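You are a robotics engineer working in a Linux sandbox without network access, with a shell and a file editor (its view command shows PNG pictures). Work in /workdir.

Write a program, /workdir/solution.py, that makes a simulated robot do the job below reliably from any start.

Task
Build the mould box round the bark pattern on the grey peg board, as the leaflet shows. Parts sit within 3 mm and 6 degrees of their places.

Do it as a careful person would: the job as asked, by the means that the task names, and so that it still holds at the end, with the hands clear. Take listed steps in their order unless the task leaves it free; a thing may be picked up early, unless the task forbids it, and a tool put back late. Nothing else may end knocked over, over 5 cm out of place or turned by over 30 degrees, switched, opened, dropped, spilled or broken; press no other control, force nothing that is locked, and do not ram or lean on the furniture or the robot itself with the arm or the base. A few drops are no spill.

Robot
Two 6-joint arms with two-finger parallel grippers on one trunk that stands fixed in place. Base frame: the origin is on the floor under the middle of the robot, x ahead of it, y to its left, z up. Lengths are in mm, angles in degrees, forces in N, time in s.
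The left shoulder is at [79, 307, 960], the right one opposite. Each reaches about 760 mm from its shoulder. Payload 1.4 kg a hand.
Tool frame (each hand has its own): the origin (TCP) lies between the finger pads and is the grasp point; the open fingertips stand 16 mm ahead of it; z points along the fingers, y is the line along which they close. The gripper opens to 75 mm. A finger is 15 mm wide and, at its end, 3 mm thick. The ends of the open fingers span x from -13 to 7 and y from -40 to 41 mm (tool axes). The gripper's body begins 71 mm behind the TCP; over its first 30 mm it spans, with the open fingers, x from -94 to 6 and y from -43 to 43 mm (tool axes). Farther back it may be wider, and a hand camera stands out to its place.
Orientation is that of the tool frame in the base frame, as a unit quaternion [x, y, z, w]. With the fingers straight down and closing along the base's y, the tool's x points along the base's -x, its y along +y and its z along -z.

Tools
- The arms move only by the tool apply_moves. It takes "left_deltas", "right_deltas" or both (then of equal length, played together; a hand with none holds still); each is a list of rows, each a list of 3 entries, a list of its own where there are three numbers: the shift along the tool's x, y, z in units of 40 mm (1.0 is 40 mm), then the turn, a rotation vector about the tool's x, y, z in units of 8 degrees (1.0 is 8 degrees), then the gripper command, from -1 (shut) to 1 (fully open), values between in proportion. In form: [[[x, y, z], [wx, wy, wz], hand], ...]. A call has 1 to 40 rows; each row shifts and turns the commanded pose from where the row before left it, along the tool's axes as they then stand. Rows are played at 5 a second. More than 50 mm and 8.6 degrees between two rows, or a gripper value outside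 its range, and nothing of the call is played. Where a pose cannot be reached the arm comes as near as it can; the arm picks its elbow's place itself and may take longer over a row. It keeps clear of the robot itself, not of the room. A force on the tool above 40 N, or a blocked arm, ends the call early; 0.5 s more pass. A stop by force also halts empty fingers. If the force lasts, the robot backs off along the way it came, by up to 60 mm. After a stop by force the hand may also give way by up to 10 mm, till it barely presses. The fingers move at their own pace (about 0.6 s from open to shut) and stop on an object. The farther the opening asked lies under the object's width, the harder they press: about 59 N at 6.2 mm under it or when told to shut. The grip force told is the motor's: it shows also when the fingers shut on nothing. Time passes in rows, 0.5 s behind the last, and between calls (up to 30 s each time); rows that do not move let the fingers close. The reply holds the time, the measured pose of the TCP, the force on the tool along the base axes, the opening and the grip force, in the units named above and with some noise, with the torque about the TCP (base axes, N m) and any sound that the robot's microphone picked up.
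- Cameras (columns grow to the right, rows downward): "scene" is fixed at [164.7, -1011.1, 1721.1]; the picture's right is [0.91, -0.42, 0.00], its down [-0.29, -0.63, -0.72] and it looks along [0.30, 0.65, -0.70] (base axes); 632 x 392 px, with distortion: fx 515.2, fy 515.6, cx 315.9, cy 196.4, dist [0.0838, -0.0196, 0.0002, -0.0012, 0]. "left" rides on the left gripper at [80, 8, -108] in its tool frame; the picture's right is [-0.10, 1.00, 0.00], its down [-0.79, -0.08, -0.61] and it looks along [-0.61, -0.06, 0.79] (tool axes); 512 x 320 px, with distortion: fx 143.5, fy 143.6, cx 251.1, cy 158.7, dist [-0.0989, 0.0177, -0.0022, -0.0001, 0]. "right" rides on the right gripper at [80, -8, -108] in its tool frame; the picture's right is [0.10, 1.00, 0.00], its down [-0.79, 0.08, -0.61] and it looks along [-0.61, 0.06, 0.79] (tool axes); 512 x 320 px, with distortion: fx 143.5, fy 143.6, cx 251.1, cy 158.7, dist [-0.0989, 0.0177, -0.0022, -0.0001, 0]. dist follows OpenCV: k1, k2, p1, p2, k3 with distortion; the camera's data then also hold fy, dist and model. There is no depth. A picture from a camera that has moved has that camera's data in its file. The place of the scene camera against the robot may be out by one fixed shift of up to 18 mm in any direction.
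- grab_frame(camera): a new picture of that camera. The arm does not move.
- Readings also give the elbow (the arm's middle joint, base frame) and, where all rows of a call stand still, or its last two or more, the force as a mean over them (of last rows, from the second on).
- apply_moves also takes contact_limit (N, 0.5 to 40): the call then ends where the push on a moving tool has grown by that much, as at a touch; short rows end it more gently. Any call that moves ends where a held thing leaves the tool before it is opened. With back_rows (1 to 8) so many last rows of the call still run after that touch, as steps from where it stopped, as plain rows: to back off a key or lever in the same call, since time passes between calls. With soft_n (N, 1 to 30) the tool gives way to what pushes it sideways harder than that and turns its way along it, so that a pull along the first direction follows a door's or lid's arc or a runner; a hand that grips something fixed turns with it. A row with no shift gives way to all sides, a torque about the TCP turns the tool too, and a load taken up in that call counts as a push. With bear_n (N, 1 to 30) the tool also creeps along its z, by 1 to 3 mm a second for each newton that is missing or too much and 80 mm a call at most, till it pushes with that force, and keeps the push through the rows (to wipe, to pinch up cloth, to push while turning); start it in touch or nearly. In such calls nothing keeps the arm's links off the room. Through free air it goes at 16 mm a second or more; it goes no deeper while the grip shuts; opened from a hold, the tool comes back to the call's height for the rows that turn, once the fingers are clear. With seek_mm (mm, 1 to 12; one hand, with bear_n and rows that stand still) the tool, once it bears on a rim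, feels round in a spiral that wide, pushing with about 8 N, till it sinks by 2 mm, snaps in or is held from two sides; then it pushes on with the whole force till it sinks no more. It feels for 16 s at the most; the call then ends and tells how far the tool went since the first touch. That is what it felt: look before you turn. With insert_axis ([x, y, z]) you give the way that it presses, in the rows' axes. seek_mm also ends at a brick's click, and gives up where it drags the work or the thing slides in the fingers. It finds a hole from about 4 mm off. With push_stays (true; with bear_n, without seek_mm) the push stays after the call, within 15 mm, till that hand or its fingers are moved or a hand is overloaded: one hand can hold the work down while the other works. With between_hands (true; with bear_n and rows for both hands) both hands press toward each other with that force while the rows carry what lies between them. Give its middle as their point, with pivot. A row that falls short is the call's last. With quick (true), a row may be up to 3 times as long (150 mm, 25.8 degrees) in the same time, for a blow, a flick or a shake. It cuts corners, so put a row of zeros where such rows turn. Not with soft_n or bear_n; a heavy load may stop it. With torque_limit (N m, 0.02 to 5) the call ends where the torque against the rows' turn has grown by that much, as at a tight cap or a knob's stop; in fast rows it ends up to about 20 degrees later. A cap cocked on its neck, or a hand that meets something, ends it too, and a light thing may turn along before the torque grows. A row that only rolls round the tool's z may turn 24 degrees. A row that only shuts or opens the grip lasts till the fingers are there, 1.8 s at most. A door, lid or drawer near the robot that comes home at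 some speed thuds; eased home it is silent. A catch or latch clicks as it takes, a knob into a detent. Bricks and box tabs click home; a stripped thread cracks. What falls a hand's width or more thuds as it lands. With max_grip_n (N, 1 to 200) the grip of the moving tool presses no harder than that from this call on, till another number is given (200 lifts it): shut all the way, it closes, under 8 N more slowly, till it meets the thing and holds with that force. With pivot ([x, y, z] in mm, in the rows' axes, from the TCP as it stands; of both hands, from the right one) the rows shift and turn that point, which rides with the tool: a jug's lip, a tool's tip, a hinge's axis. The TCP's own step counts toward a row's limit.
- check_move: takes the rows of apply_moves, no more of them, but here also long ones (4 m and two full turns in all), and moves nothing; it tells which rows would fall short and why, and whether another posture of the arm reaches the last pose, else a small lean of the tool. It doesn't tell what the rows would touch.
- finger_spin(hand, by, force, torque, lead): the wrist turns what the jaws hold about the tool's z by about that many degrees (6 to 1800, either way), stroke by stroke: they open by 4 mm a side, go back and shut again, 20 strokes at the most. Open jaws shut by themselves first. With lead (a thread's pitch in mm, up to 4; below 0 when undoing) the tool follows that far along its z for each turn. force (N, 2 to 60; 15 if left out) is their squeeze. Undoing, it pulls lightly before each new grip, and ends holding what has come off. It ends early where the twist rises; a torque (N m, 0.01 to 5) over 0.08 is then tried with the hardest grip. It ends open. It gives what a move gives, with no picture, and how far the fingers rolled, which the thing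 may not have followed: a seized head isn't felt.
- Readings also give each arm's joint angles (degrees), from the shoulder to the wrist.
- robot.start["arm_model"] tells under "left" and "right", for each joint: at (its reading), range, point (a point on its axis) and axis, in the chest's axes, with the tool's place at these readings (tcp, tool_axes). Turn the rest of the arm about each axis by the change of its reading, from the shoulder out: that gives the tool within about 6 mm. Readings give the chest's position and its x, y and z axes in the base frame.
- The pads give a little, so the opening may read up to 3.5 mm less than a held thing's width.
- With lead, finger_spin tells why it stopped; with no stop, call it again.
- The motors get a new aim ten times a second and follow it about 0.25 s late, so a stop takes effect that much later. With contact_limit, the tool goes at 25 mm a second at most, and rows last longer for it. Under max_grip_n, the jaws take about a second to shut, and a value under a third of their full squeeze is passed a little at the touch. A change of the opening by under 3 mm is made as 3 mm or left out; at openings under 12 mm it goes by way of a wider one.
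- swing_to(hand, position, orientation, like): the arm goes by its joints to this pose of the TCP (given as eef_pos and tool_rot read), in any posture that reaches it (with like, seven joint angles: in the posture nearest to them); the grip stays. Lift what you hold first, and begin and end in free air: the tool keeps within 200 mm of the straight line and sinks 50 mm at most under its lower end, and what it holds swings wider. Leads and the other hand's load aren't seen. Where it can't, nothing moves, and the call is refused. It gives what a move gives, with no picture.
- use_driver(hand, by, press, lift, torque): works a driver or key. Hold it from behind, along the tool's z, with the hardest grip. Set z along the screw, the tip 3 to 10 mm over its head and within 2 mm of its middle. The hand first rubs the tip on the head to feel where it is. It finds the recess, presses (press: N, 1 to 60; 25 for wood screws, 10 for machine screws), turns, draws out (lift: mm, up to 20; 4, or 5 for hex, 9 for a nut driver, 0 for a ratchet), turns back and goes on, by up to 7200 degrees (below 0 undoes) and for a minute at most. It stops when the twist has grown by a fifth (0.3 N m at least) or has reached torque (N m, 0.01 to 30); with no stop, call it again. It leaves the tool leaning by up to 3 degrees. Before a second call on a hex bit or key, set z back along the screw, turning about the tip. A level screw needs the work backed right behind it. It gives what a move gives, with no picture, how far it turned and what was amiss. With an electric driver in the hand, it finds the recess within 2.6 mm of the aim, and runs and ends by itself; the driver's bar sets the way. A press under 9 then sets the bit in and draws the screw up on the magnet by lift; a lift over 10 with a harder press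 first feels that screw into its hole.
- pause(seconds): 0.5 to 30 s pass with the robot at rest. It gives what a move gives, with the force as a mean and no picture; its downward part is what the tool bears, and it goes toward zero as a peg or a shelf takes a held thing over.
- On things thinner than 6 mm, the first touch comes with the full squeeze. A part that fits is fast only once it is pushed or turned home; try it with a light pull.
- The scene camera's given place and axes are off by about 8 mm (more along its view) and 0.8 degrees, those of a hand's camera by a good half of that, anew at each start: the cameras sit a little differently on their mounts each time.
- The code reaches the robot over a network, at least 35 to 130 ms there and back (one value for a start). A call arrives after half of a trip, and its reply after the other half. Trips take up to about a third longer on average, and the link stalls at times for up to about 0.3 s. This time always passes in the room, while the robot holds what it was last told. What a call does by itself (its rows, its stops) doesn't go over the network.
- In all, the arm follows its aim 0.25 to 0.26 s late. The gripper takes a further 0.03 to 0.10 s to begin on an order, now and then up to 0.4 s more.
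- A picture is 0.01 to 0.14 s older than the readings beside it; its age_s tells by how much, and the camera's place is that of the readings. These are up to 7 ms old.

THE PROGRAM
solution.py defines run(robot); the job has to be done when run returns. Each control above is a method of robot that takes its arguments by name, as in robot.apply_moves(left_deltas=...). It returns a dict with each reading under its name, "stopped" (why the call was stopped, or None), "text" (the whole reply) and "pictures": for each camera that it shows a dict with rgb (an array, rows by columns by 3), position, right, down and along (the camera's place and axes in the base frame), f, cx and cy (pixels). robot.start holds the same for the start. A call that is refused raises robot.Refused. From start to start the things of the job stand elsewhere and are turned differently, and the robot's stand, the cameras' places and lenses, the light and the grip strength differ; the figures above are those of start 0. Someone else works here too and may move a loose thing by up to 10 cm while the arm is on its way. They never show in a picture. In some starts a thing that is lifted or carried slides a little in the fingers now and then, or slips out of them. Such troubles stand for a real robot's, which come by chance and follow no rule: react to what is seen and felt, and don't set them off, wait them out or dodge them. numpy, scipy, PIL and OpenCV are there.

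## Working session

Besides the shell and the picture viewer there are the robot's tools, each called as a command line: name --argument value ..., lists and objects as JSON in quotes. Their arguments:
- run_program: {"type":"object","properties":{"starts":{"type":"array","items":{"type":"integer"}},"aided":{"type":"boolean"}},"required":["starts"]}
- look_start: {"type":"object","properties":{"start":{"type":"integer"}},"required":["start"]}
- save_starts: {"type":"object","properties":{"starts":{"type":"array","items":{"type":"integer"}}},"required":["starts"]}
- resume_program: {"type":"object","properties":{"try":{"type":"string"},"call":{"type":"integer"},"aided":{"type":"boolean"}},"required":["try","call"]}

Start 0 reads:
clock: 0.0
left_eef_pos: [299.2, 399.8, 961.6]
left_tool_rot: [-0.002, 1.0, 0.004, -0.003]
left_force: [-0.7, 0.0, 0.4]
left_torque: [0.02, -0.02, 0.01]
left_gripper_width: 75.0
left_grip_force: 0.0
left_joint angles: [-19.1, 6.5, 0.0, 101.9, 71.8, 90.6, -18.9]
left_elbow: [107.1, 316.0, 1222.0]
right_eef_pos: [305.0, -249.2, 995.6]
right_tool_rot: [0.0, 1.0, 0.004, 0.001]
right_force: [-0.3, -0.3, -0.9]
right_torque: [0.03, -0.02, 0.02]
right_gripper_width: 75.0
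right_grip_force: 0.1
right_joint angles: [9.8, 4.5, 0.0, 96.3, 79.0, 89.6, 9.7]
right_elbow: [99.8, -293.0, 1222.9]
chest position: [-0.1, -0.0, 960.1]
chest axes: [[1.0, -0.0004, 0.0], [0.0004, 1.0, 0.0], [0.0, 0.0, 1.0]]
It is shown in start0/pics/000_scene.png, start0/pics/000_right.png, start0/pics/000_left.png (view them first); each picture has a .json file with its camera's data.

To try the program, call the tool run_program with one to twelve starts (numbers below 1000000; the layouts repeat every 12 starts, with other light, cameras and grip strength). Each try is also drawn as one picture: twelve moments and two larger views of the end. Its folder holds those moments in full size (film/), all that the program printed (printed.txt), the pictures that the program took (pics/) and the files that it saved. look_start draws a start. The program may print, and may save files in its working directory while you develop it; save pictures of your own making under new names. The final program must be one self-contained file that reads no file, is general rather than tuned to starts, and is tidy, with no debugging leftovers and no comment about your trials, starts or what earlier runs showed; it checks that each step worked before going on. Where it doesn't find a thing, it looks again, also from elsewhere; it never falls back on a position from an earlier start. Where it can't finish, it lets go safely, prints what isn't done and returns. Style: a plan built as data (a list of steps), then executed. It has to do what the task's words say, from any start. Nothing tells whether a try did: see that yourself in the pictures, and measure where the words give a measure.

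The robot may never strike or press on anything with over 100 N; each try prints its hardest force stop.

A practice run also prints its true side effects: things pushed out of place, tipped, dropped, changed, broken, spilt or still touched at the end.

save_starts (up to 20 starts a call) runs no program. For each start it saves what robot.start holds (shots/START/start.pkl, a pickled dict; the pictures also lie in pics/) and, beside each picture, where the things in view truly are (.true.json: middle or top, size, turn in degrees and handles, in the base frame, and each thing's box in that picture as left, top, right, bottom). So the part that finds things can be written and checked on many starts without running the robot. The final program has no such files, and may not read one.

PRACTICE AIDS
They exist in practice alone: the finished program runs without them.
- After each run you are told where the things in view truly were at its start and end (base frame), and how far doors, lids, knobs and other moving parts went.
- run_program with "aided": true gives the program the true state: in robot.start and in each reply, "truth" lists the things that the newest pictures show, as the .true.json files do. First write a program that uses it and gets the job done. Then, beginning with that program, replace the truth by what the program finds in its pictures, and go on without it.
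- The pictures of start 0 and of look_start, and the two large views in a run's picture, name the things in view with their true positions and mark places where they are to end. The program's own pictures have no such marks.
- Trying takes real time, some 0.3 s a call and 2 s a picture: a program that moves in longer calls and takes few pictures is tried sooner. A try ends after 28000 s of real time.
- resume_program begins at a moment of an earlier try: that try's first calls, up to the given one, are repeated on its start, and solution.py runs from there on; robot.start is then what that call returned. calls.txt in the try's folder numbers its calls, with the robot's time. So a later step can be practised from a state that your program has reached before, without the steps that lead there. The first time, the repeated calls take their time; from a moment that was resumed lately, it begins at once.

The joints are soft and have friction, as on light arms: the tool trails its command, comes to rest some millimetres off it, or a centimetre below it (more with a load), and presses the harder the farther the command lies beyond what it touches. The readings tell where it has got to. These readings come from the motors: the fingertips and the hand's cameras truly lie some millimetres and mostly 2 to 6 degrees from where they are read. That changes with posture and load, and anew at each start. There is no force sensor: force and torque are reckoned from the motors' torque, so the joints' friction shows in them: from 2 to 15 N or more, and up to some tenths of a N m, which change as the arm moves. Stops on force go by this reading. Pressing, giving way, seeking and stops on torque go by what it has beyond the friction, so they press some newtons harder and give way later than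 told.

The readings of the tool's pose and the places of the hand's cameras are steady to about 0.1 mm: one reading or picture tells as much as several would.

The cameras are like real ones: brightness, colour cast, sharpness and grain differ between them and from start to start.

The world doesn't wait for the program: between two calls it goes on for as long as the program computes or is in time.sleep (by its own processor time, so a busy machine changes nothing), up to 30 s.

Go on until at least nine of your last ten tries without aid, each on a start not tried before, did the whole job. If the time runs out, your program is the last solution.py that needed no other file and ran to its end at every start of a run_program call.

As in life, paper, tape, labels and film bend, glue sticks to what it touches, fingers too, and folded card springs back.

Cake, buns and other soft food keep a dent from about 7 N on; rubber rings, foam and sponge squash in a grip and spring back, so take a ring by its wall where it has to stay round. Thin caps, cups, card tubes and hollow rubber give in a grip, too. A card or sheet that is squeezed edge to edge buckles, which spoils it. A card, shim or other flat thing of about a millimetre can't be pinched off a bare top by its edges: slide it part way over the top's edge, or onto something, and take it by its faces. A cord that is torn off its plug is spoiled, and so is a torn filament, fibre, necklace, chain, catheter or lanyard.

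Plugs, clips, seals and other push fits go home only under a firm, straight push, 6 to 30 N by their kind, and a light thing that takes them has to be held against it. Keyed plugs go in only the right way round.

```bash
cd /workdir; ls -laR . | head -50; cat start0/pics/*.json; nproc; python3 -c "import cv2, scipy, numpy; print(cv2.__version__, scipy.__version__, numpy.__version__)"
```

```text
.:
total 16
drwxr-xr-x  4 agent agent 4096 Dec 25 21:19 .
drwxr-xr-x 22 root  root  4096 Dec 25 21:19 ..
drwxr-xr-x  2 agent agent 4096 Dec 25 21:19 pics
drwxr-xr-x  3 agent agent 4096 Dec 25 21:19 start0

./pics:
total 8
drwxr-xr-x 2 agent agent 4096 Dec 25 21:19 .
drwxr-xr-x 4 agent agent 4096 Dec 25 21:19 ..

./start0:
total 12
drwxr-xr-x 3 agent agent 4096 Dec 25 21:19 .
drwxr-xr-x 4 agent agent 4096 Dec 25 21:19 ..
drwxr-xr-x 2 agent agent 4096 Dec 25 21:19 pics

./start0/pics:
total 816
drwxr-xr-x 2 agent agent   4096 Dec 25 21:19 .
drwxr-xr-x 3 agent agent   4096 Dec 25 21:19 ..
-rw-r--r-- 1 agent agent    276 Jan  1  1970 000_left.json
-rw-r--r-- 1 agent agent 211318 Jan  1  1970 000_left.png
-rw-r--r-- 1 agent agent    276 Jan  1  1970 000_right.json
-rw-r--r-- 1 agent agent 240464 Jan  1  1970 000_right.png
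-rw-r--r-- 1 agent agent    275 Jan  1  1970 000_scene.json
-rw-r--r-- 1 agent agent 359562 Jan  1  1970 000_scene.png
{"position": [219.6, 405.2, 1071.6], "right": [0.0953, 0.9954, 0.0071], "down": [0.7913, -0.0801, 0.606], "along": [0.6038, -0.0522, -0.7954], "f": 143.5, "cx": 251.1, "cy": 158.7, "fy": 143.6, "dist": [-0.0989, 0.0177, -0.0022, -0.0001, 0], "model": "radial", "age_s": 0.038}{"position": [224.9, -258.1, 1103.0], "right": [-0.0962, 0.9953, 0.0059], "down": [0.7857, 0.0724, 0.6144], "along": [0.6111, 0.0638, -0.789], "f": 143.5, "cx": 251.1, "cy": 158.7, "fy": 143.6, "dist": [-0.0989, 0.0177, -0.0022, -0.0001, 0], "model": "radial", "age_s": 0.042}{"position": [164.7, -1011.1, 1721.1], "right": [0.907, -0.4212, 0.0], "down": [-0.2934, -0.6317, -0.7175], "along": [0.3022, 0.6508, -0.6965], "f": 515.2, "cx": 315.9, "cy": 196.4, "fy": 515.6, "dist": [0.0838, -0.0196, 0.0002, -0.0012, 0], "model": "radial", "age_s": 0.08}2
4.12.0 1.16.1 2.3.5
```

View /workdir/start0/pics/000_scene.png

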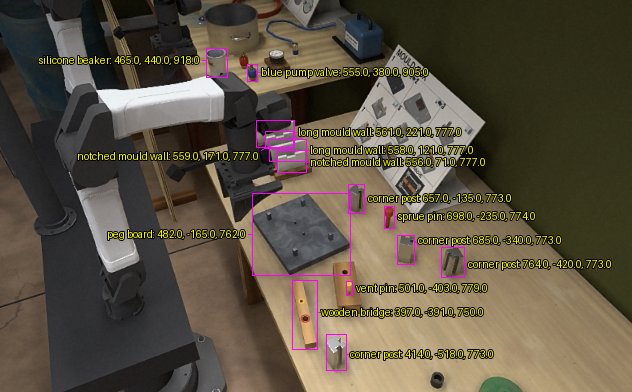

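View /workdir/start0/pics/000_right.png

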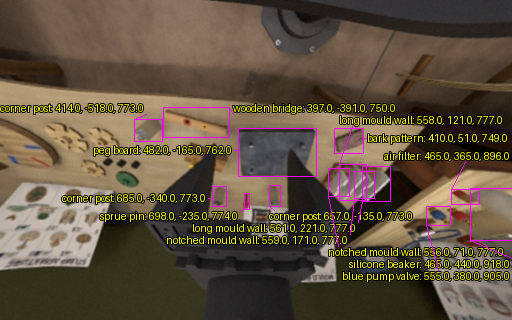

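View /workdir/start0/pics/000_left.png

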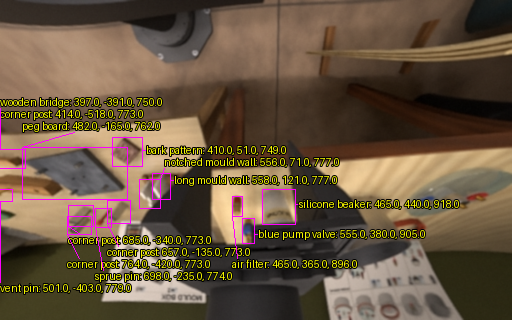

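save_starts --starts '[0,1,2,3,4,5,6,7,8,9,10,11]'

```text
shots/0: start.pkl, pics/000_scene.true.json, pics/000_right.true.json, pics/000_left.true.json
shots/1: start.pkl, pics/000_scene.true.json, pics/000_right.true.json, pics/000_left.true.json
shots/2: start.pkl, pics/000_scene.true.json, pics/000_right.true.json, pics/000_left.true.json
shots/3: start.pkl, pics/000_scene.true.json, pics/000_right.true.json, pics/000_left.true.json
shots/4: start.pkl, pics/000_scene.true.json, pics/000_right.true.json, pics/000_left.true.json
shots/5: start.pkl, pics/000_scene.true.json, pics/000_right.true.json, pics/000_left.true.json
shots/6: start.pkl, pics/000_scene.true.json, pics/000_right.true.json, pics/000_left.true.json
shots/7: start.pkl, pics/000_scene.true.json, pics/000_right.true.json, pics/000_left.true.json
shots/8: start.pkl, pics/000_scene.true.json, pics/000_right.true.json, pics/000_left.true.json
shots/9: start.pkl, pics/000_scene.true.json, pics/000_right.true.json, pics/000_left.true.json
shots/10: start.pkl, pics/000_scene.true.json, pics/000_right.true.json, pics/000_left.true.json
shots/11: start.pkl, pics/000_scene.true.json, pics/000_right.true.json, pics/000_left.true.json
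```

look_start --start 1

```text
clock: 0.0
left_eef_pos: [292.1, 414.5, 960.7]
left_tool_rot: [-0.002, 1.0, 0.005, -0.002]
left_force: [0.2, 0.4, -0.1]
left_torque: [0.0, -0.02, 0.01]
left_gripper_width: 74.9
left_grip_force: 0.1
left_joint angles: [-22.3, 6.0, 0.0, 102.7, 71.3, 90.5, -22.1]
left_elbow: [103.9, 317.8, 1223.0]
right_eef_pos: [282.1, -177.5, 1014.8]
right_tool_rot: [0.0, 1.0, 0.005, 0.001]
right_force: [0.1, -0.5, -0.7]
right_torque: [0.02, 0.01, 0.01]
right_gripper_width: 74.9
right_grip_force: 0.0
right_joint angles: [24.4, 4.7, 0.0, 91.8, 83.2, 89.5, 24.4]
right_elbow: [97.9, -282.9, 1222.8]
chest position: [-0.1, -0.0, 960.0]
chest axes: [[1.0, -0.0004, 0.0], [0.0004, 1.0, 0.0], [0.0, 0.0, 1.0]]
pictures: runs/002_start1/pics/000_scene.png, runs/002_start1/pics/000_right.png, runs/002_start1/pics/000_left.png
```

```bash
cd /workdir; ls -R shots/0; cat shots/0/pics/000_scene.true.json; echo; python3 -c "
import pickle
d=pickle.load(open('shots/0/start.pkl','rb'))
for k,v in d.items():
    if k=='pictures':
        for c,p in v.items(): print(c,{a:(b if a!='rgb' else b.shape) for a,b in p.items()})
    else: print(k,':',v)
"
```

```text
shots/0:
pics
start.pkl

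shots/0/pics:
000_left.json
000_left.png
000_left.true.json
000_right.json
000_right.png
000_right.true.json
000_scene.json
000_scene.png
000_scene.true.json
{"time_s": 0.0, "things": [{"name": "peg board", "centre": [482.0, -165.0, 762.0], "size": [210.0, 170.0, 44.0], "yaw": 96.0, "tilt": 0, "foot_top_z": [740.0, 784.0], "box": [252, 193, 350, 275]}, {"name": "corner post", "centre": [685.0, -340.0, 773.0], "size": [30.0, 30.0, 66.0], "yaw": -38.0, "tilt": 0, "foot_top_z": [740.0, 806.0], "box": [397, 235, 414, 264]}, {"name": "corner post", "centre": [657.0, -135.0, 773.0], "size": [30.0, 30.0, 66.0], "yaw": -63.0, "tilt": 0, "foot_top_z": [740.0, 806.0], "box": [348, 184, 364, 213]}, {"name": "corner post", "centre": [764.0, -420.0, 773.0], "size": [30.0, 30.0, 66.0], "yaw": 170.0, "tilt": 0, "foot_top_z": [740.0, 806.0], "box": [441, 247, 464, 277]}, {"name": "corner post", "centre": [414.0, -518.0, 773.0], "size": [30.0, 30.0, 66.0], "yaw": -83.0, "tilt": 0, "foot_top_z": [740.0, 806.0], "box": [326, 334, 346, 370]}, {"name": "long mould wall", "centre": [561.0, 221.0, 777.0], "size": [122.0, 9.0, 62.0], "yaw": -2.0, "tilt": 0, "foot_top_z": [746.0, 808.0], "box": [256, 120, 294, 147]}, {"name": "notched mould wall", "centre": [559.0, 171.0, 777.0], "size": [82.0, 9.0, 62.0], "yaw": -2.0, "tilt": 0, "foot_top_z": [746.0, 808.0], "box": [265, 131, 293, 148]}, {"name": "long mould wall", "centre": [558.0, 121.0, 777.0], "size": [122.0, 9.0, 62.0], "yaw": -2.0, "tilt": 0, "foot_top_z": [746.0, 808.0], "box": [269, 139, 306, 161]}, {"name": "notched mould wall", "centre": [556.0, 71.0, 777.0], "size": [82.0, 9.0, 62.0], "yaw": -2.0, "tilt": 0, "foot_top_z": [746.0, 808.0], "box": [277, 150, 306, 172]}, {"name": "bark pattern", "centre": [410.0, 51.0, 749.0], "size": [76.0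, 52.0, 18.0], "yaw": 124.0, "tilt": 0, "foot_top_z": [740.0, 758.0]}, {"name": "wooden bridge", "centre": [397.0, -391.0, 750.0], "size": [164.0, 24.0, 20.0], "yaw": 78.0, "tilt": 0, "foot_top_z": [740.0, 760.0], "box": [292, 280, 317, 349]}, {"name": "sprue pin", "centre": [698.0, -235.0, 774.0], "size": [22.0, 22.0, 68.0], "yaw": 170.0, "tilt": 0, "foot_top_z": [740.0, 808.0], "box": [384, 206, 394, 228]}, {"name": "vent pin", "centre": [501.0, -403.0, 779.0], "size": [14.0, 14.0, 68.0], "yaw": -109.0, "tilt": 0, "foot_top_z": [745.0, 813.0], "box": [346, 281, 352, 295]}, {"name": "silicone beaker", "centre": [465.0, 440.0, 918.0], "size": [57.0, 57.0, 80.0], "yaw": -90.0, "tilt": 0, "foot_top_z": [878.0, 958.0], "box": [206, 48, 227, 77]}, {"name": "air filter", "centre": [465.0, 365.0, 896.0], "size": [19.0, 19.0, 36.0], "yaw": -90.0, "tilt": 0, "foot_top_z": [878.0, 914.0]}, {"name": "blue pump valve", "centre": [555.0, 380.0, 905.0], "size": [27.0, 27.0, 54.0], "yaw": -90.0, "tilt": 0, "foot_top_z": [878.0, 931.0], "box": [247, 64, 257, 81]}]}
stopped : None
text : clock: 0.0
left_eef_pos: [299.2, 399.8, 961.6]
left_tool_rot: [-0.002, 1.0, 0.004, -0.003]
left_force: [-0.7, 0.0, 0.4]
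left_torque: [0.02, -0.02, 0.01]
left_gripper_width: 75.0
left_grip_force: 0.0
left_joint angles: [-19.1, 6.5, 0.0, 101.9, 71.8, 90.6, -18.9]
left_elbow: [107.1, 316.0, 1222.0]
right_eef_pos: [305.0, -249.2, 995.6]
right_tool_rot: [0.0, 1.0, 0.004, 0.001]
right_force: [-0.3, -0.3, -0.9]
right_torque: [0.03, -0.02, 0.02]
right_gripper_width: 75.0
right_grip_force: 0.1
right_joint angles: [9.8, 4.5, 0.0, 96.3, 79.0, 89.6, 9.7]
right_elbow: [99.8, -293.0, 1222.9]
chest position: [-0.1, -0.0, 960.1]
chest axes: [[1.0, -0.0004, 0.0], [0.0004, 1.0, 0.0], [0.0, 0.0, 1.0]]
clock : 0.0
left_eef_pos : [299.2, 399.8, 961.6]
left_tool_rot : [-0.002, 1.0, 0.004, -0.003]
left_force : [-0.7, 0.0, 0.4]
left_torque : [0.02, -0.02, 0.01]
left_gripper_width : 75.0
left_grip_force : 0.0
left_joint angles : [-19.1, 6.5, 0.0, 101.9, 71.8, 90.6, -18.9]
left_elbow : [107.1, 316.0, 1222.0]
right_eef_pos : [305.0, -249.2, 995.6]
right_tool_rot : [0.0, 1.0, 0.004, 0.001]
right_force : [-0.3, -0.3, -0.9]
right_torque : [0.03, -0.02, 0.02]
right_gripper_width : 75.0
right_grip_force : 0.1
right_joint angles : [9.8, 4.5, 0.0, 96.3, 79.0, 89.6, 9.7]
right_elbow : [99.8, -293.0, 1222.9]
chest position : [-0.1, -0.0, 960.1]
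chest axes : [[1.0, -0.0004, 0.0], [0.0004, 1.0, 0.0], [0.0, 0.0, 1.0]]
scene {'position': array([  164.7, -1011.1,  1721.1]), 'right': array([ 0.907 , -0.4212,  0.    ]), 'down': array([-0.2934, -0.6317, -0.7175]), 'along': array([ 0.3022,  0.6508, -0.6965]), 'f': 515.2, 'cx': 315.9, 'cy': 196.4, 'fy': 515.6, 'dist': array([ 0.0838, -0.0196,  0.0002, -0.0012,  0.    ]), 'model': 'radial', 'age_s': 0.08, 'rgb': (392, 632, 3)}
right {'position': array([ 224.9, -258.1, 1103. ]), 'right': array([-0.0962,  0.9953,  0.0059]), 'down': array([0.7857, 0.0724, 0.6144]), 'along': array([ 0.6111,  0.0638, -0.789 ]), 'f': 143.5, 'cx': 251.1, 'cy': 158.7, 'fy': 143.6, 'dist': array([-0.0989,  0.0177, -0.0022, -0.0001,  0.    ]), 'model': 'radial', 'age_s': 0.042, 'rgb': (320, 512, 3)}
left {'position': array([ 219.6,  405.2, 1071.6]), 'right': array([0.0953, 0.9954, 0.0071]), 'down': array([ 0.7913, -0.0801,  0.606 ]), 'along': array([ 0.6038, -0.0522, -0.7954]), 'f': 143.5, 'cx': 251.1, 'cy': 158.7, 'fy': 143.6, 'dist': array([-0.0989,  0.0177, -0.0022, -0.0001,  0.    ]), 'model': 'radial', 'age_s': 0.038, 'rgb': (320, 512, 3)}
arm_model : {'left': {'at': [-19.14, 6.51, 0.0, 101.94, 71.79, 90.61, -18.94], 'range': [[-148.0, 173.0], [-88.0, 118.0], [0.0, 0.0], [2.0, 175.0], [-88.0, 88.0], [2.0, 178.0], [-118.0, 118.0]], 'point': [[60.0, 300.0, -40.9], [78.9, 306.5, 0.0], [78.9, 306.5, 0.0], [107.2, 316.3, 262.3], [344.7, 398.8, 241.7], [381.7, 411.7, 167.5], [344.1, 399.0, 132.4]], 'axis': [[0.0, 0.0, -1.0], [-0.3279, 0.9447, 0.0], [0.0, 0.0, 0.0], [-0.3279, 0.9447, 0.0], [-0.3279, 0.9447, 0.0], [0.9447, 0.3279, -0.0041], [0.0074, -0.0086, 0.9999]], 'slides': [False, False, False, False, False, False, False], 'tcp': [299.2, 400.0, 1.7], 'tool_axes': [[-1.0, -0.0035, 0.0073], [-0.0034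, 1.0, 0.0087], [-0.0074, 0.0086, -0.9999]]}, 'right': {'at': [9.76, 4.52, 0.0, 96.33, 78.97, 89.62, 9.75], 'range': [[-148.0, 173.0], [-88.0, 118.0], [0.0, 0.0], [2.0, 175.0], [-88.0, 88.0], [2.0, 178.0], [-118.0, 118.0]], 'point': [[60.0, -300.0, -40.9], [79.7, -296.6, 0.0], [79.7, -296.6, 0.0], [100.2, -293.1, 263.2], [348.5, -250.4, 276.0], [387.7, -243.7, 202.1], [348.8, -250.1, 166.7]], 'axis': [[0.0, 0.0, 1.0], [-0.1695, 0.9855, 0.0], [0.0, 0.0, 0.0], [-0.1695, 0.9855, 0.0], [-0.1695, 0.9855, 0.0], [-0.9855, -0.1695, -0.003], [0.0018, 0.007, -1.0]], 'slides': [False, False, False, False, False, False, False], 'tcp': [305.0, -249.2, 35.6], 'tool_axes': [[-1.0, -0.0001, -0.0018], [-0.0002, 1.0, 0.007], [0.0018, 0.007, -1.0]]}}
```

View /workdir/runs/002_start1/pics/000_scene.png

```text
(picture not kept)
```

```bash
cd /workdir; mkdir -p v; python3 -c "
import json,cv2,numpy as np
for s in range(12):
    seen={}
    print('--- start',s)
    for c in ['scene','right','left']:
        d=json.load(open(f'shots/{s}/pics/000_{c}.true.json'))
        for t in d['things']:
            seen[(t['name'],tuple(t['centre']))]=t
    for t in seen.values():
        if t['name'] in ('silicone beaker','air filter','blue pump valve'): continue
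        print('  ',t['name'],t['centre'],t['size'],t['yaw'],t['tilt'], {k:v for k,v in t.items() if k not in ('name','centre','size','yaw','tilt','foot_top_z','box')} or '')
    print(json.load(open(f'shots/{s}/pics/000_scene.json')))
im=cv2.imread('shots/0/pics/000_scene.png')
cv2.imwrite('v/a.png',cv2.resize(im[30:392,200:520],None,fx=4,fy=4,interpolation=cv2.INTER_CUBIC))
"
```

```text
--- start 0
   peg board [482.0, -165.0, 762.0] [210.0, 170.0, 44.0] 96.0 0 
   corner post [685.0, -340.0, 773.0] [30.0, 30.0, 66.0] -38.0 0 
   corner post [657.0, -135.0, 773.0] [30.0, 30.0, 66.0] -63.0 0 
   corner post [764.0, -420.0, 773.0] [30.0, 30.0, 66.0] 170.0 0 
   corner post [414.0, -518.0, 773.0] [30.0, 30.0, 66.0] -83.0 0 
   long mould wall [561.0, 221.0, 777.0] [122.0, 9.0, 62.0] -2.0 0 
   notched mould wall [559.0, 171.0, 777.0] [82.0, 9.0, 62.0] -2.0 0 
   long mould wall [558.0, 121.0, 777.0] [122.0, 9.0, 62.0] -2.0 0 
   notched mould wall [556.0, 71.0, 777.0] [82.0, 9.0, 62.0] -2.0 0 
   bark pattern [410.0, 51.0, 749.0] [76.0, 52.0, 18.0] 124.0 0 
   wooden bridge [397.0, -391.0, 750.0] [164.0, 24.0, 20.0] 78.0 0 
   sprue pin [698.0, -235.0, 774.0] [22.0, 22.0, 68.0] 170.0 0 
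   vent pin [501.0, -403.0, 779.0] [14.0, 14.0, 68.0] -109.0 0 
{'position': [164.7, -1011.1, 1721.1], 'right': [0.907, -0.4212, 0.0], 'down': [-0.2934, -0.6317, -0.7175], 'along': [0.3022, 0.6508, -0.6965], 'f': 515.2, 'cx': 315.9, 'cy': 196.4, 'fy': 515.6, 'dist': [0.0838, -0.0196, 0.0002, -0.0012, 0], 'model': 'radial', 'age_s': 0.08}
--- start 1
   peg board [389.0, -177.0, 762.0] [210.0, 170.0, 44.0] -16.0 0 
   corner post [487.0, -411.0, 773.0] [30.0, 30.0, 66.0] 166.0 0 
   corner post [584.0, -526.0, 773.0] [30.0, 30.0, 66.0] -52.0 0 
   corner post [626.0, -71.0, 773.0] [30.0, 30.0, 66.0] 148.0 0 
   corner post [628.0, -299.0, 773.0] [30.0, 30.0, 66.0] -12.0 0 
   long mould wall [545.0, 205.0, 777.0] [122.0, 9.0, 62.0] 5.0 0 
   notched mould wall [550.0, 155.0, 777.0] [82.0, 9.0, 62.0] 5.0 0 
   long mould wall [554.0, 105.0, 777.0] [122.0, 9.0, 62.0] 5.0 0 
   notched mould wall [559.0, 55.0, 777.0] [82.0, 9.0, 62.0] 5.0 0 
   bark pattern [362.0, 95.0, 749.0] [76.0, 52.0, 18.0] 1.0 0 
   wooden bridge [308.0, -470.0, 750.0] [164.0, 24.0, 20.0] -100.0 0 
   sprue pin [384.0, -519.0, 774.0] [22.0, 22.0, 68.0] 142.0 0 
   vent pin [381.0, -416.0, 779.0] [14.0, 14.0, 68.0] -85.0 0 
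{'position': [-72.1, -1277.3, 2020.0], 'right': [0.91, -0.4146, 0.0], 'down': [-0.2907, -0.6381, -0.7129], 'along': [0.2956, 0.6488, -0.7012], 'f': 515.2, 'cx': 315.9, 'cy': 196.4, 'fy': 515.6, 'dist': [0.0838, -0.0196, 0.0002, -0.0012, 0], 'model': 'radial', 'age_s': 0.107}
--- start 2
   peg board [523.0, 39.0, 762.0] [210.0, 170.0, 44.0] 176.0 0 
   corner post [565.0, -116.0, 773.0] [30.0, 30.0, 66.0] 34.0 0 
   corner post [438.0, -215.0, 773.0] [30.0, 30.0, 66.0] 77.0 0 
   corner post [432.0, -270.0, 773.0] [30.0, 30.0, 66.0] 6.0 0 
   corner post [686.0, -115.0, 773.0] [30.0, 30.0, 66.0] -30.0 0 
   long mould wall [628.0, 363.0, 777.0] [122.0, 9.0, 62.0] -24.0 0 
   notched mould wall [607.0, 317.0, 777.0] [82.0, 9.0, 62.0] -24.0 0 
   long mould wall [586.0, 272.0, 777.0] [122.0, 9.0, 62.0] -24.0 0 
   notched mould wall [566.0, 226.0, 777.0] [82.0, 9.0, 62.0] -24.0 0 
   bark pattern [401.0, 202.0, 749.0] [76.0, 52.0, 18.0] -30.0 0 
   wooden bridge [354.0, -262.0, 750.0] [164.0, 24.0, 20.0] 67.0 0 
   sprue pin [693.0, -214.0, 774.0] [22.0, 22.0, 68.0] 131.0 0 
   vent pin [550.0, -252.0, 779.0] [14.0, 14.0, 68.0] -79.0 0 
   small slotted disc [436.0, -515.0, 752.0] [91.0, 92.0, 24.0] -73.0 0 
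   large slotted disc [441.0, -645.0, 752.0] [111.0, 112.0, 24.0] -90.0 0 
{'position': [267.5, 693.3, 1507.5], 'right': [-0.9498, -0.3129, 0.0], 'down': [-0.2136, 0.6484, -0.7308], 'along': [0.2286, -0.6941, -0.6826], 'f': 474.7, 'cx': 315.9, 'cy': 196.4, 'fy': 475.1, 'dist': [0.0838, -0.0196, 0.0002, -0.0012, 0], 'model': 'radial', 'age_s': 0.112}
--- start 3
   peg board [496.0, -110.0, 762.0] [210.0, 170.0, 44.0] -89.0 0 
   corner post [621.0, -148.0, 773.0] [30.0, 30.0, 66.0] 70.0 0 
   corner post [581.0, -403.0, 773.0] [30.0, 30.0, 66.0] -100.0 0 
   corner post [337.0, -133.0, 773.0] [30.0, 30.0, 66.0] 45.0 0 
   corner post [641.0, -213.0, 773.0] [30.0, 30.0, 66.0] -37.0 0 
   long mould wall [538.0, 222.0, 777.0] [122.0, 9.0, 62.0] 1.0 0 
   notched mould wall [539.0, 172.0, 777.0] [82.0, 9.0, 62.0] 1.0 0 
   long mould wall [539.0, 122.0, 777.0] [122.0, 9.0, 62.0] 1.0 0 
   notched mould wall [540.0, 72.0, 777.0] [82.0, 9.0, 62.0] 1.0 0 
   bark pattern [421.0, 227.0, 749.0] [76.0, 52.0, 18.0] 175.0 0 
   wooden bridge [619.0, -276.0, 750.0] [164.0, 24.0, 20.0] 171.0 0 
   sprue pin [675.0, -26.0, 774.0] [22.0, 22.0, 68.0] 11.0 0 
   vent pin [431.0, -340.0, 779.0] [14.0, 14.0, 68.0] -95.0 0 
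   wall rack [539.0, 147.0, 750.0] [194.0, 110.0, 20.0] -89.0 0 
   pin block [434.0, -311.0, 758.0] [120.0, 50.0, 36.0] -95.0 0 
{'position': [64.1, -717.3, 1338.8], 'right': [0.8323, -0.5544, 0.0], 'down': [-0.2989, -0.4488, -0.8422], 'along': [0.4669, 0.7009, -0.5392], 'f': 515.2, 'cx': 315.9, 'cy': 196.4, 'fy': 515.6, 'dist': [0.0838, -0.0196, 0.0002, -0.0012, 0], 'model': 'radial', 'age_s': 0.036}
--- start 4
   peg board [627.0, 35.0, 762.0] [210.0, 170.0, 44.0] 5.0 0 
   corner post [640.0, -259.0, 773.0] [30.0, 30.0, 66.0] 49.0 0 
   corner post [467.0, -7.0, 773.0] [30.0, 30.0, 66.0] 67.0 0 
   corner post [521.0, -331.0, 773.0] [30.0, 30.0, 66.0] 121.0 0 
   corner post [752.0, -262.0, 773.0] [30.0, 30.0, 66.0] -56.0 0 
   long mould wall [586.0, 332.0, 777.0] [122.0, 9.0, 62.0] -25.0 0 
   notched mould wall [565.0, 287.0, 777.0] [82.0, 9.0, 62.0] -25.0 0 
   long mould wall [544.0, 241.0, 777.0] [122.0, 9.0, 62.0] -25.0 0 
   notched mould wall [523.0, 196.0, 777.0] [82.0, 9.0, 62.0] -25.0 0 
   bark pattern [388.0, 286.0, 749.0] [76.0, 52.0, 18.0] 76.0 0 
   wooden bridge [667.0, -92.0, 750.0] [164.0, 24.0, 20.0] 178.0 0 
   sprue pin [553.0, -174.0, 774.0] [22.0, 22.0, 68.0] -82.0 0 
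   vent pin [416.0, -152.0, 779.0] [14.0, 14.0, 68.0] -85.0 0 
   small slotted disc [486.0, -515.0, 752.0] [91.0, 92.0, 24.0] -73.0 0 
{'position': [263.6, -536.3, 1654.4], 'right': [0.9444, -0.3287, 0.0], 'down': [-0.2654, -0.7625, -0.5901], 'along': [0.194, 0.5573, -0.8073], 'f': 431.0, 'cx': 315.9, 'cy': 196.4, 'fy': 431.4, 'dist': [0.0838, -0.0196, 0.0002, -0.0012, 0], 'model': 'radial', 'age_s': 0.068}
--- start 5
   peg board [507.0, -82.0, 762.0] [210.0, 170.0, 44.0] -84.0 0 
   corner post [365.0, -182.0, 773.0] [30.0, 30.0, 66.0] 72.0 0 
   corner post [585.0, -497.0, 773.0] [30.0, 30.0, 66.0] -87.0 0 
   corner post [694.0, -126.0, 773.0] [30.0, 30.0, 66.0] 43.0 0 
   corner post [641.0, -315.0, 773.0] [30.0, 30.0, 66.0] -87.0 0 
   long mould wall [544.0, 224.0, 777.0] [122.0, 9.0, 62.0] -6.0 0 
   notched mould wall [539.0, 175.0, 777.0] [82.0, 9.0, 62.0] -6.0 0 
   long mould wall [534.0, 125.0, 777.0] [122.0, 9.0, 62.0] -6.0 0 
   notched mould wall [528.0, 75.0, 777.0] [82.0, 9.0, 62.0] -6.0 0 
   bark pattern [389.0, 258.0, 749.0] [76.0, 52.0, 18.0] 174.0 0 
   wooden bridge [497.0, -417.0, 750.0] [164.0, 24.0, 20.0] -176.0 0 
   sprue pin [700.0, -269.0, 774.0] [22.0, 22.0, 68.0] 179.0 0 
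   vent pin [393.0, -331.0, 779.0] [14.0, 14.0, 68.0] -118.0 0 
   pin block [407.0, -304.0, 758.0] [120.0, 50.0, 36.0] -118.0 0 
   wall rack [536.0, 150.0, 750.0] [194.0, 110.0, 20.0] -96.0 0 
{'position': [59.9, -824.8, 1377.7], 'right': [0.8451, -0.5346, 0.0], 'down': [-0.2971, -0.4696, -0.8314], 'along': [0.4445, 0.7026, -0.5557], 'f': 515.2, 'cx': 315.9, 'cy': 196.4, 'fy': 515.6, 'dist': [0.0838, -0.0196, 0.0002, -0.0012, 0], 'model': 'radial', 'age_s': 0.03}
--- start 6
   peg board [576.0, -49.0, 762.0] [210.0, 170.0, 44.0] -77.0 0 
   corner post [406.0, -212.0, 773.0] [30.0, 30.0, 66.0] -150.0 0 
   corner post [670.0, -329.0, 773.0] [30.0, 30.0, 66.0] -98.0 0 
   corner post [410.0, -130.0, 773.0] [30.0, 30.0, 66.0] 157.0 0 
   corner post [686.0, -413.0, 773.0] [30.0, 30.0, 66.0] -132.0 0 
   long mould wall [562.0, 268.0, 777.0] [122.0, 9.0, 62.0] -9.0 0 
   notched mould wall [555.0, 218.0, 777.0] [82.0, 9.0, 62.0] -9.0 0 
   long mould wall [547.0, 169.0, 777.0] [122.0, 9.0, 62.0] -9.0 0 
   notched mould wall [540.0, 119.0, 777.0] [82.0, 9.0, 62.0] -9.0 0 
   bark pattern [538.0, 347.0, 749.0] [76.0, 52.0, 18.0] -8.0 0 
   wooden bridge [561.0, -431.0, 750.0] [164.0, 24.0, 20.0] -8.0 0 
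   sprue pin [587.0, -240.0, 774.0] [22.0, 22.0, 68.0] 104.0 0 
   vent pin [490.0, -286.0, 779.0] [14.0, 14.0, 68.0] -125.0 0 
   wall rack [551.0, 194.0, 750.0] [194.0, 110.0, 20.0] -99.0 0 
   small slotted disc [486.0, -615.0, 752.0] [91.0, 92.0, 24.0] -73.0 0 
{'position': [463.1, -687.1, 1538.7], 'right': [0.9997, -0.0227, 0.0], 'down': [-0.0172, -0.7559, -0.6545], 'along': [0.0149, 0.6543, -0.7561], 'f': 338.6, 'cx': 315.9, 'cy': 196.4, 'fy': 338.9, 'dist': [0.0838, -0.0196, 0.0002, -0.0012, 0], 'model': 'radial', 'age_s': 0.05}
--- start 7
   peg board [503.0, 24.0, 762.0] [210.0, 170.0, 44.0] -91.0 0 
   corner post [527.0, -129.0, 773.0] [30.0, 30.0, 66.0] 44.0 0 
   corner post [599.0, -372.0, 773.0] [30.0, 30.0, 66.0] -171.0 0 
   corner post [636.0, -78.0, 773.0] [30.0, 30.0, 66.0] -147.0 0 
   corner post [426.0, -120.0, 773.0] [30.0, 30.0, 66.0] -38.0 0 
   long mould wall [581.0, 338.0, 777.0] [122.0, 9.0, 62.0] -9.0 0 
   notched mould wall [572.0, 289.0, 777.0] [82.0, 9.0, 62.0] -9.0 0 
   long mould wall [564.0, 239.0, 777.0] [122.0, 9.0, 62.0] -9.0 0 
   notched mould wall [556.0, 190.0, 777.0] [82.0, 9.0, 62.0] -9.0 0 
   bark pattern [428.0, 249.0, 749.0] [76.0, 52.0, 18.0] 176.0 0 
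   wooden bridge [532.0, -247.0, 750.0] [164.0, 24.0, 20.0] 73.0 0 
   sprue pin [644.0, -131.0, 774.0] [22.0, 22.0, 68.0] 131.0 0 
   vent pin [415.0, -281.0, 779.0] [14.0, 14.0, 68.0] -96.0 0 
   pin block [418.0, -251.0, 758.0] [120.0, 50.0, 36.0] -96.0 0 
{'position': [128.1, -611.5, 1946.0], 'right': [0.8988, -0.4383, 0.0], 'down': [-0.3639, -0.7463, -0.5573], 'along': [0.2443, 0.5009, -0.8303], 'f': 515.2, 'cx': 315.9, 'cy': 196.4, 'fy': 515.6, 'dist': [0.0838, -0.0196, 0.0002, -0.0012, 0], 'model': 'radial', 'age_s': 0.072}
--- start 8
   peg board [359.0, -168.0, 762.0] [210.0, 170.0, 44.0] -80.0 0 
   corner post [553.0, -285.0, 773.0] [30.0, 30.0, 66.0] 13.0 0 
   corner post [534.0, -459.0, 773.0] [30.0, 30.0, 66.0] 117.0 0 
   corner post [546.0, -27.0, 773.0] [30.0, 30.0, 66.0] 52.0 0 
   corner post [538.0, -351.0, 773.0] [30.0, 30.0, 66.0] -141.0 0 
   long mould wall [536.0, 214.0, 777.0] [122.0, 9.0, 62.0] -5.0 0 
   notched mould wall [531.0, 164.0, 777.0] [82.0, 9.0, 62.0] -5.0 0 
   long mould wall [526.0, 114.0, 777.0] [122.0, 9.0, 62.0] -5.0 0 
   notched mould wall [522.0, 64.0, 777.0] [82.0, 9.0, 62.0] -5.0 0 
   bark pattern [525.0, -210.0, 749.0] [76.0, 52.0, 18.0] -19.0 0 
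   wooden bridge [305.0, -404.0, 750.0] [164.0, 24.0, 20.0] 72.0 0 
   sprue pin [501.0, -515.0, 774.0] [22.0, 22.0, 68.0] 86.0 0 
   vent pin [408.0, -454.0, 779.0] [14.0, 14.0, 68.0] -81.0 0 
{'position': [254.2, 498.4, 1614.7], 'right': [-0.9744, -0.2249, 0.0], 'down': [-0.176, 0.7625, -0.6225], 'along': [0.14, -0.6066, -0.7826], 'f': 515.2, 'cx': 315.9, 'cy': 196.4, 'fy': 515.6, 'dist': [0.0838, -0.0196, 0.0002, -0.0012, 0], 'model': 'radial', 'age_s': 0.03}
--- start 9
   peg board [495.0, -148.0, 762.0] [210.0, 170.0, 44.0] -27.0 0 
   corner post [364.0, -498.0, 773.0] [30.0, 30.0, 66.0] 139.0 0 
   corner post [416.0, -557.0, 773.0] [30.0, 30.0, 66.0] 21.0 0 
   corner post [300.0, -214.0, 773.0] [30.0, 30.0, 66.0] -6.0 0 
   corner post [595.0, -338.0, 773.0] [30.0, 30.0, 66.0] 169.0 0 
   long mould wall [589.0, 170.0, 777.0] [122.0, 9.0, 62.0] -38.0 0 
   notched mould wall [558.0, 131.0, 777.0] [82.0, 9.0, 62.0] -38.0 0 
   long mould wall [527.0, 92.0, 777.0] [122.0, 9.0, 62.0] -38.0 0 
   notched mould wall [496.0, 53.0, 777.0] [82.0, 9.0, 62.0] -38.0 0 
   bark pattern [338.0, 68.0, 749.0] [76.0, 52.0, 18.0] -97.0 0 
   wooden bridge [287.0, -349.0, 750.0] [164.0, 24.0, 20.0] 90.0 0 
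   sprue pin [322.0, -153.0, 774.0] [22.0, 22.0, 68.0] -129.0 0 
   vent pin [424.0, -402.0, 779.0] [14.0, 14.0, 68.0] -87.0 0 
{'position': [30.5, 605.3, 1948.3], 'right': [-0.895, -0.446, 0.0], 'down': [-0.3725, 0.7474, -0.5501], 'along': [0.2454, -0.4923, -0.8351], 'f': 515.2, 'cx': 315.9, 'cy': 196.4, 'fy': 515.6, 'dist': [0.0838, -0.0196, 0.0002, -0.0012, 0], 'model': 'radial', 'age_s': 0.076}
--- start 10
   peg board [406.0, -167.0, 762.0] [210.0, 170.0, 44.0] -82.0 0 
   corner post [262.0, -196.0, 773.0] [30.0, 30.0, 66.0] 47.0 0 
   corner post [405.0, -492.0, 773.0] [30.0, 30.0, 66.0] 55.0 0 
   corner post [554.0, -187.0, 773.0] [30.0, 30.0, 66.0] 57.0 0 
   corner post [549.0, -313.0, 773.0] [30.0, 30.0, 66.0] 144.0 0 
   long mould wall [520.0, 146.0, 777.0] [122.0, 9.0, 62.0] -4.0 0 
   notched mould wall [517.0, 96.0, 777.0] [82.0, 9.0, 62.0] -4.0 0 
   long mould wall [514.0, 47.0, 777.0] [122.0, 9.0, 62.0] -4.0 0 
   notched mould wall [511.0, -3.0, 777.0] [82.0, 9.0, 62.0] -4.0 0 
   bark pattern [381.0, 18.0, 749.0] [76.0, 52.0, 18.0] 39.0 0 
   wooden bridge [338.0, -438.0, 750.0] [164.0, 24.0, 20.0] 85.0 0 
   sprue pin [537.0, -135.0, 774.0] [22.0, 22.0, 68.0] 118.0 0 
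   vent pin [501.0, -451.0, 779.0] [14.0, 14.0, 68.0] -70.0 0 
{'position': [338.0, -1138.0, 1596.1], 'right': [0.9958, -0.0916, 0.0], 'down': [-0.0571, -0.6207, -0.782], 'along': [0.0716, 0.7787, -0.6233], 'f': 515.2, 'cx': 315.9, 'cy': 196.4, 'fy': 515.6, 'dist': [0.0838, -0.0196, 0.0002, -0.0012, 0], 'model': 'radial', 'age_s': 0.089}
--- start 11
   peg board [468.0, -152.0, 762.0] [210.0, 170.0, 44.0] -65.0 0 
   corner post [553.0, -344.0, 773.0] [30.0, 30.0, 66.0] -100.0 0 
   corner post [612.0, -387.0, 773.0] [30.0, 30.0, 66.0] -119.0 0 
   corner post [694.0, -491.0, 773.0] [30.0, 30.0, 66.0] 154.0 0 
   corner post [644.0, -244.0, 773.0] [30.0, 30.0, 66.0] -11.0 0 
   long mould wall [512.0, 176.0, 777.0] [122.0, 9.0, 62.0] -1.0 0 
   notched mould wall [510.0, 126.0, 777.0] [82.0, 9.0, 62.0] -1.0 0 
   long mould wall [509.0, 76.0, 777.0] [122.0, 9.0, 62.0] -1.0 0 
   notched mould wall [508.0, 26.0, 777.0] [82.0, 9.0, 62.0] -1.0 0 
   bark pattern [371.0, 185.0, 749.0] [76.0, 52.0, 18.0] 170.0 0 
   wooden bridge [274.0, -85.0, 750.0] [164.0, 24.0, 20.0] 76.0 0 
   sprue pin [322.0, -352.0, 774.0] [22.0, 22.0, 68.0] 163.0 0 
   vent pin [483.0, -411.0, 779.0] [14.0, 14.0, 68.0] -93.0 0 
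{'position': [339.7, -781.0, 1545.9], 'right': [0.9693, -0.2461, 0.0], 'down': [-0.1782, -0.7019, -0.6896], 'along': [0.1697, 0.6684, -0.7242], 'f': 446.9, 'cx': 315.9, 'cy': 196.4, 'fy': 447.3, 'dist': [0.0838, -0.0196, 0.0002, -0.0012, 0], 'model': 'radial', 'age_s': 0.039}
```

View /workdir/v/a.png

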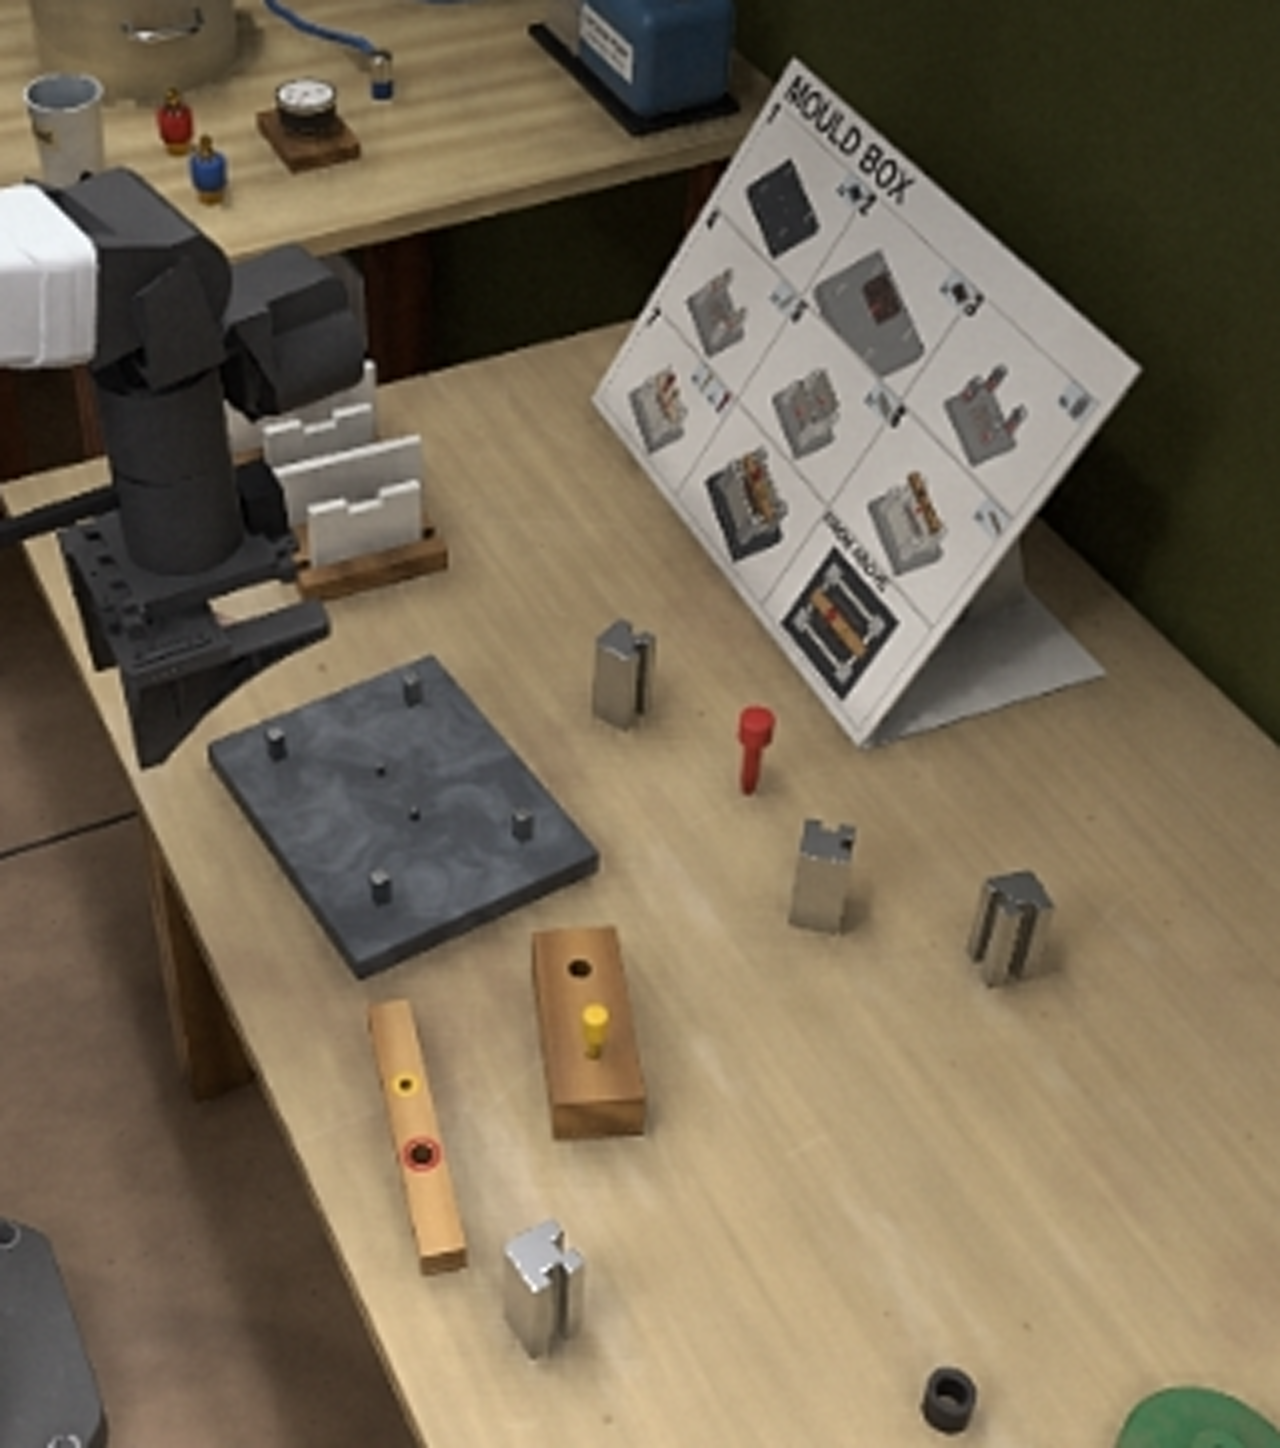

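```bash
cd /workdir; python3 -c "
import json,cv2,numpy as np
for k in range(2):
    ims=[cv2.imread(f'shots/{s}/pics/000_scene.png') for s in range(6*k,6*k+6)]
    cv2.imwrite(f'v/m{k}.png',cv2.resize(np.vstack([np.hstack(ims[i:i+2]) for i in (0,2,4)]),None,fx=1.4,fy=1.4,interpolation=cv2.INTER_CUBIC))
"
```

```text
(no output)
```

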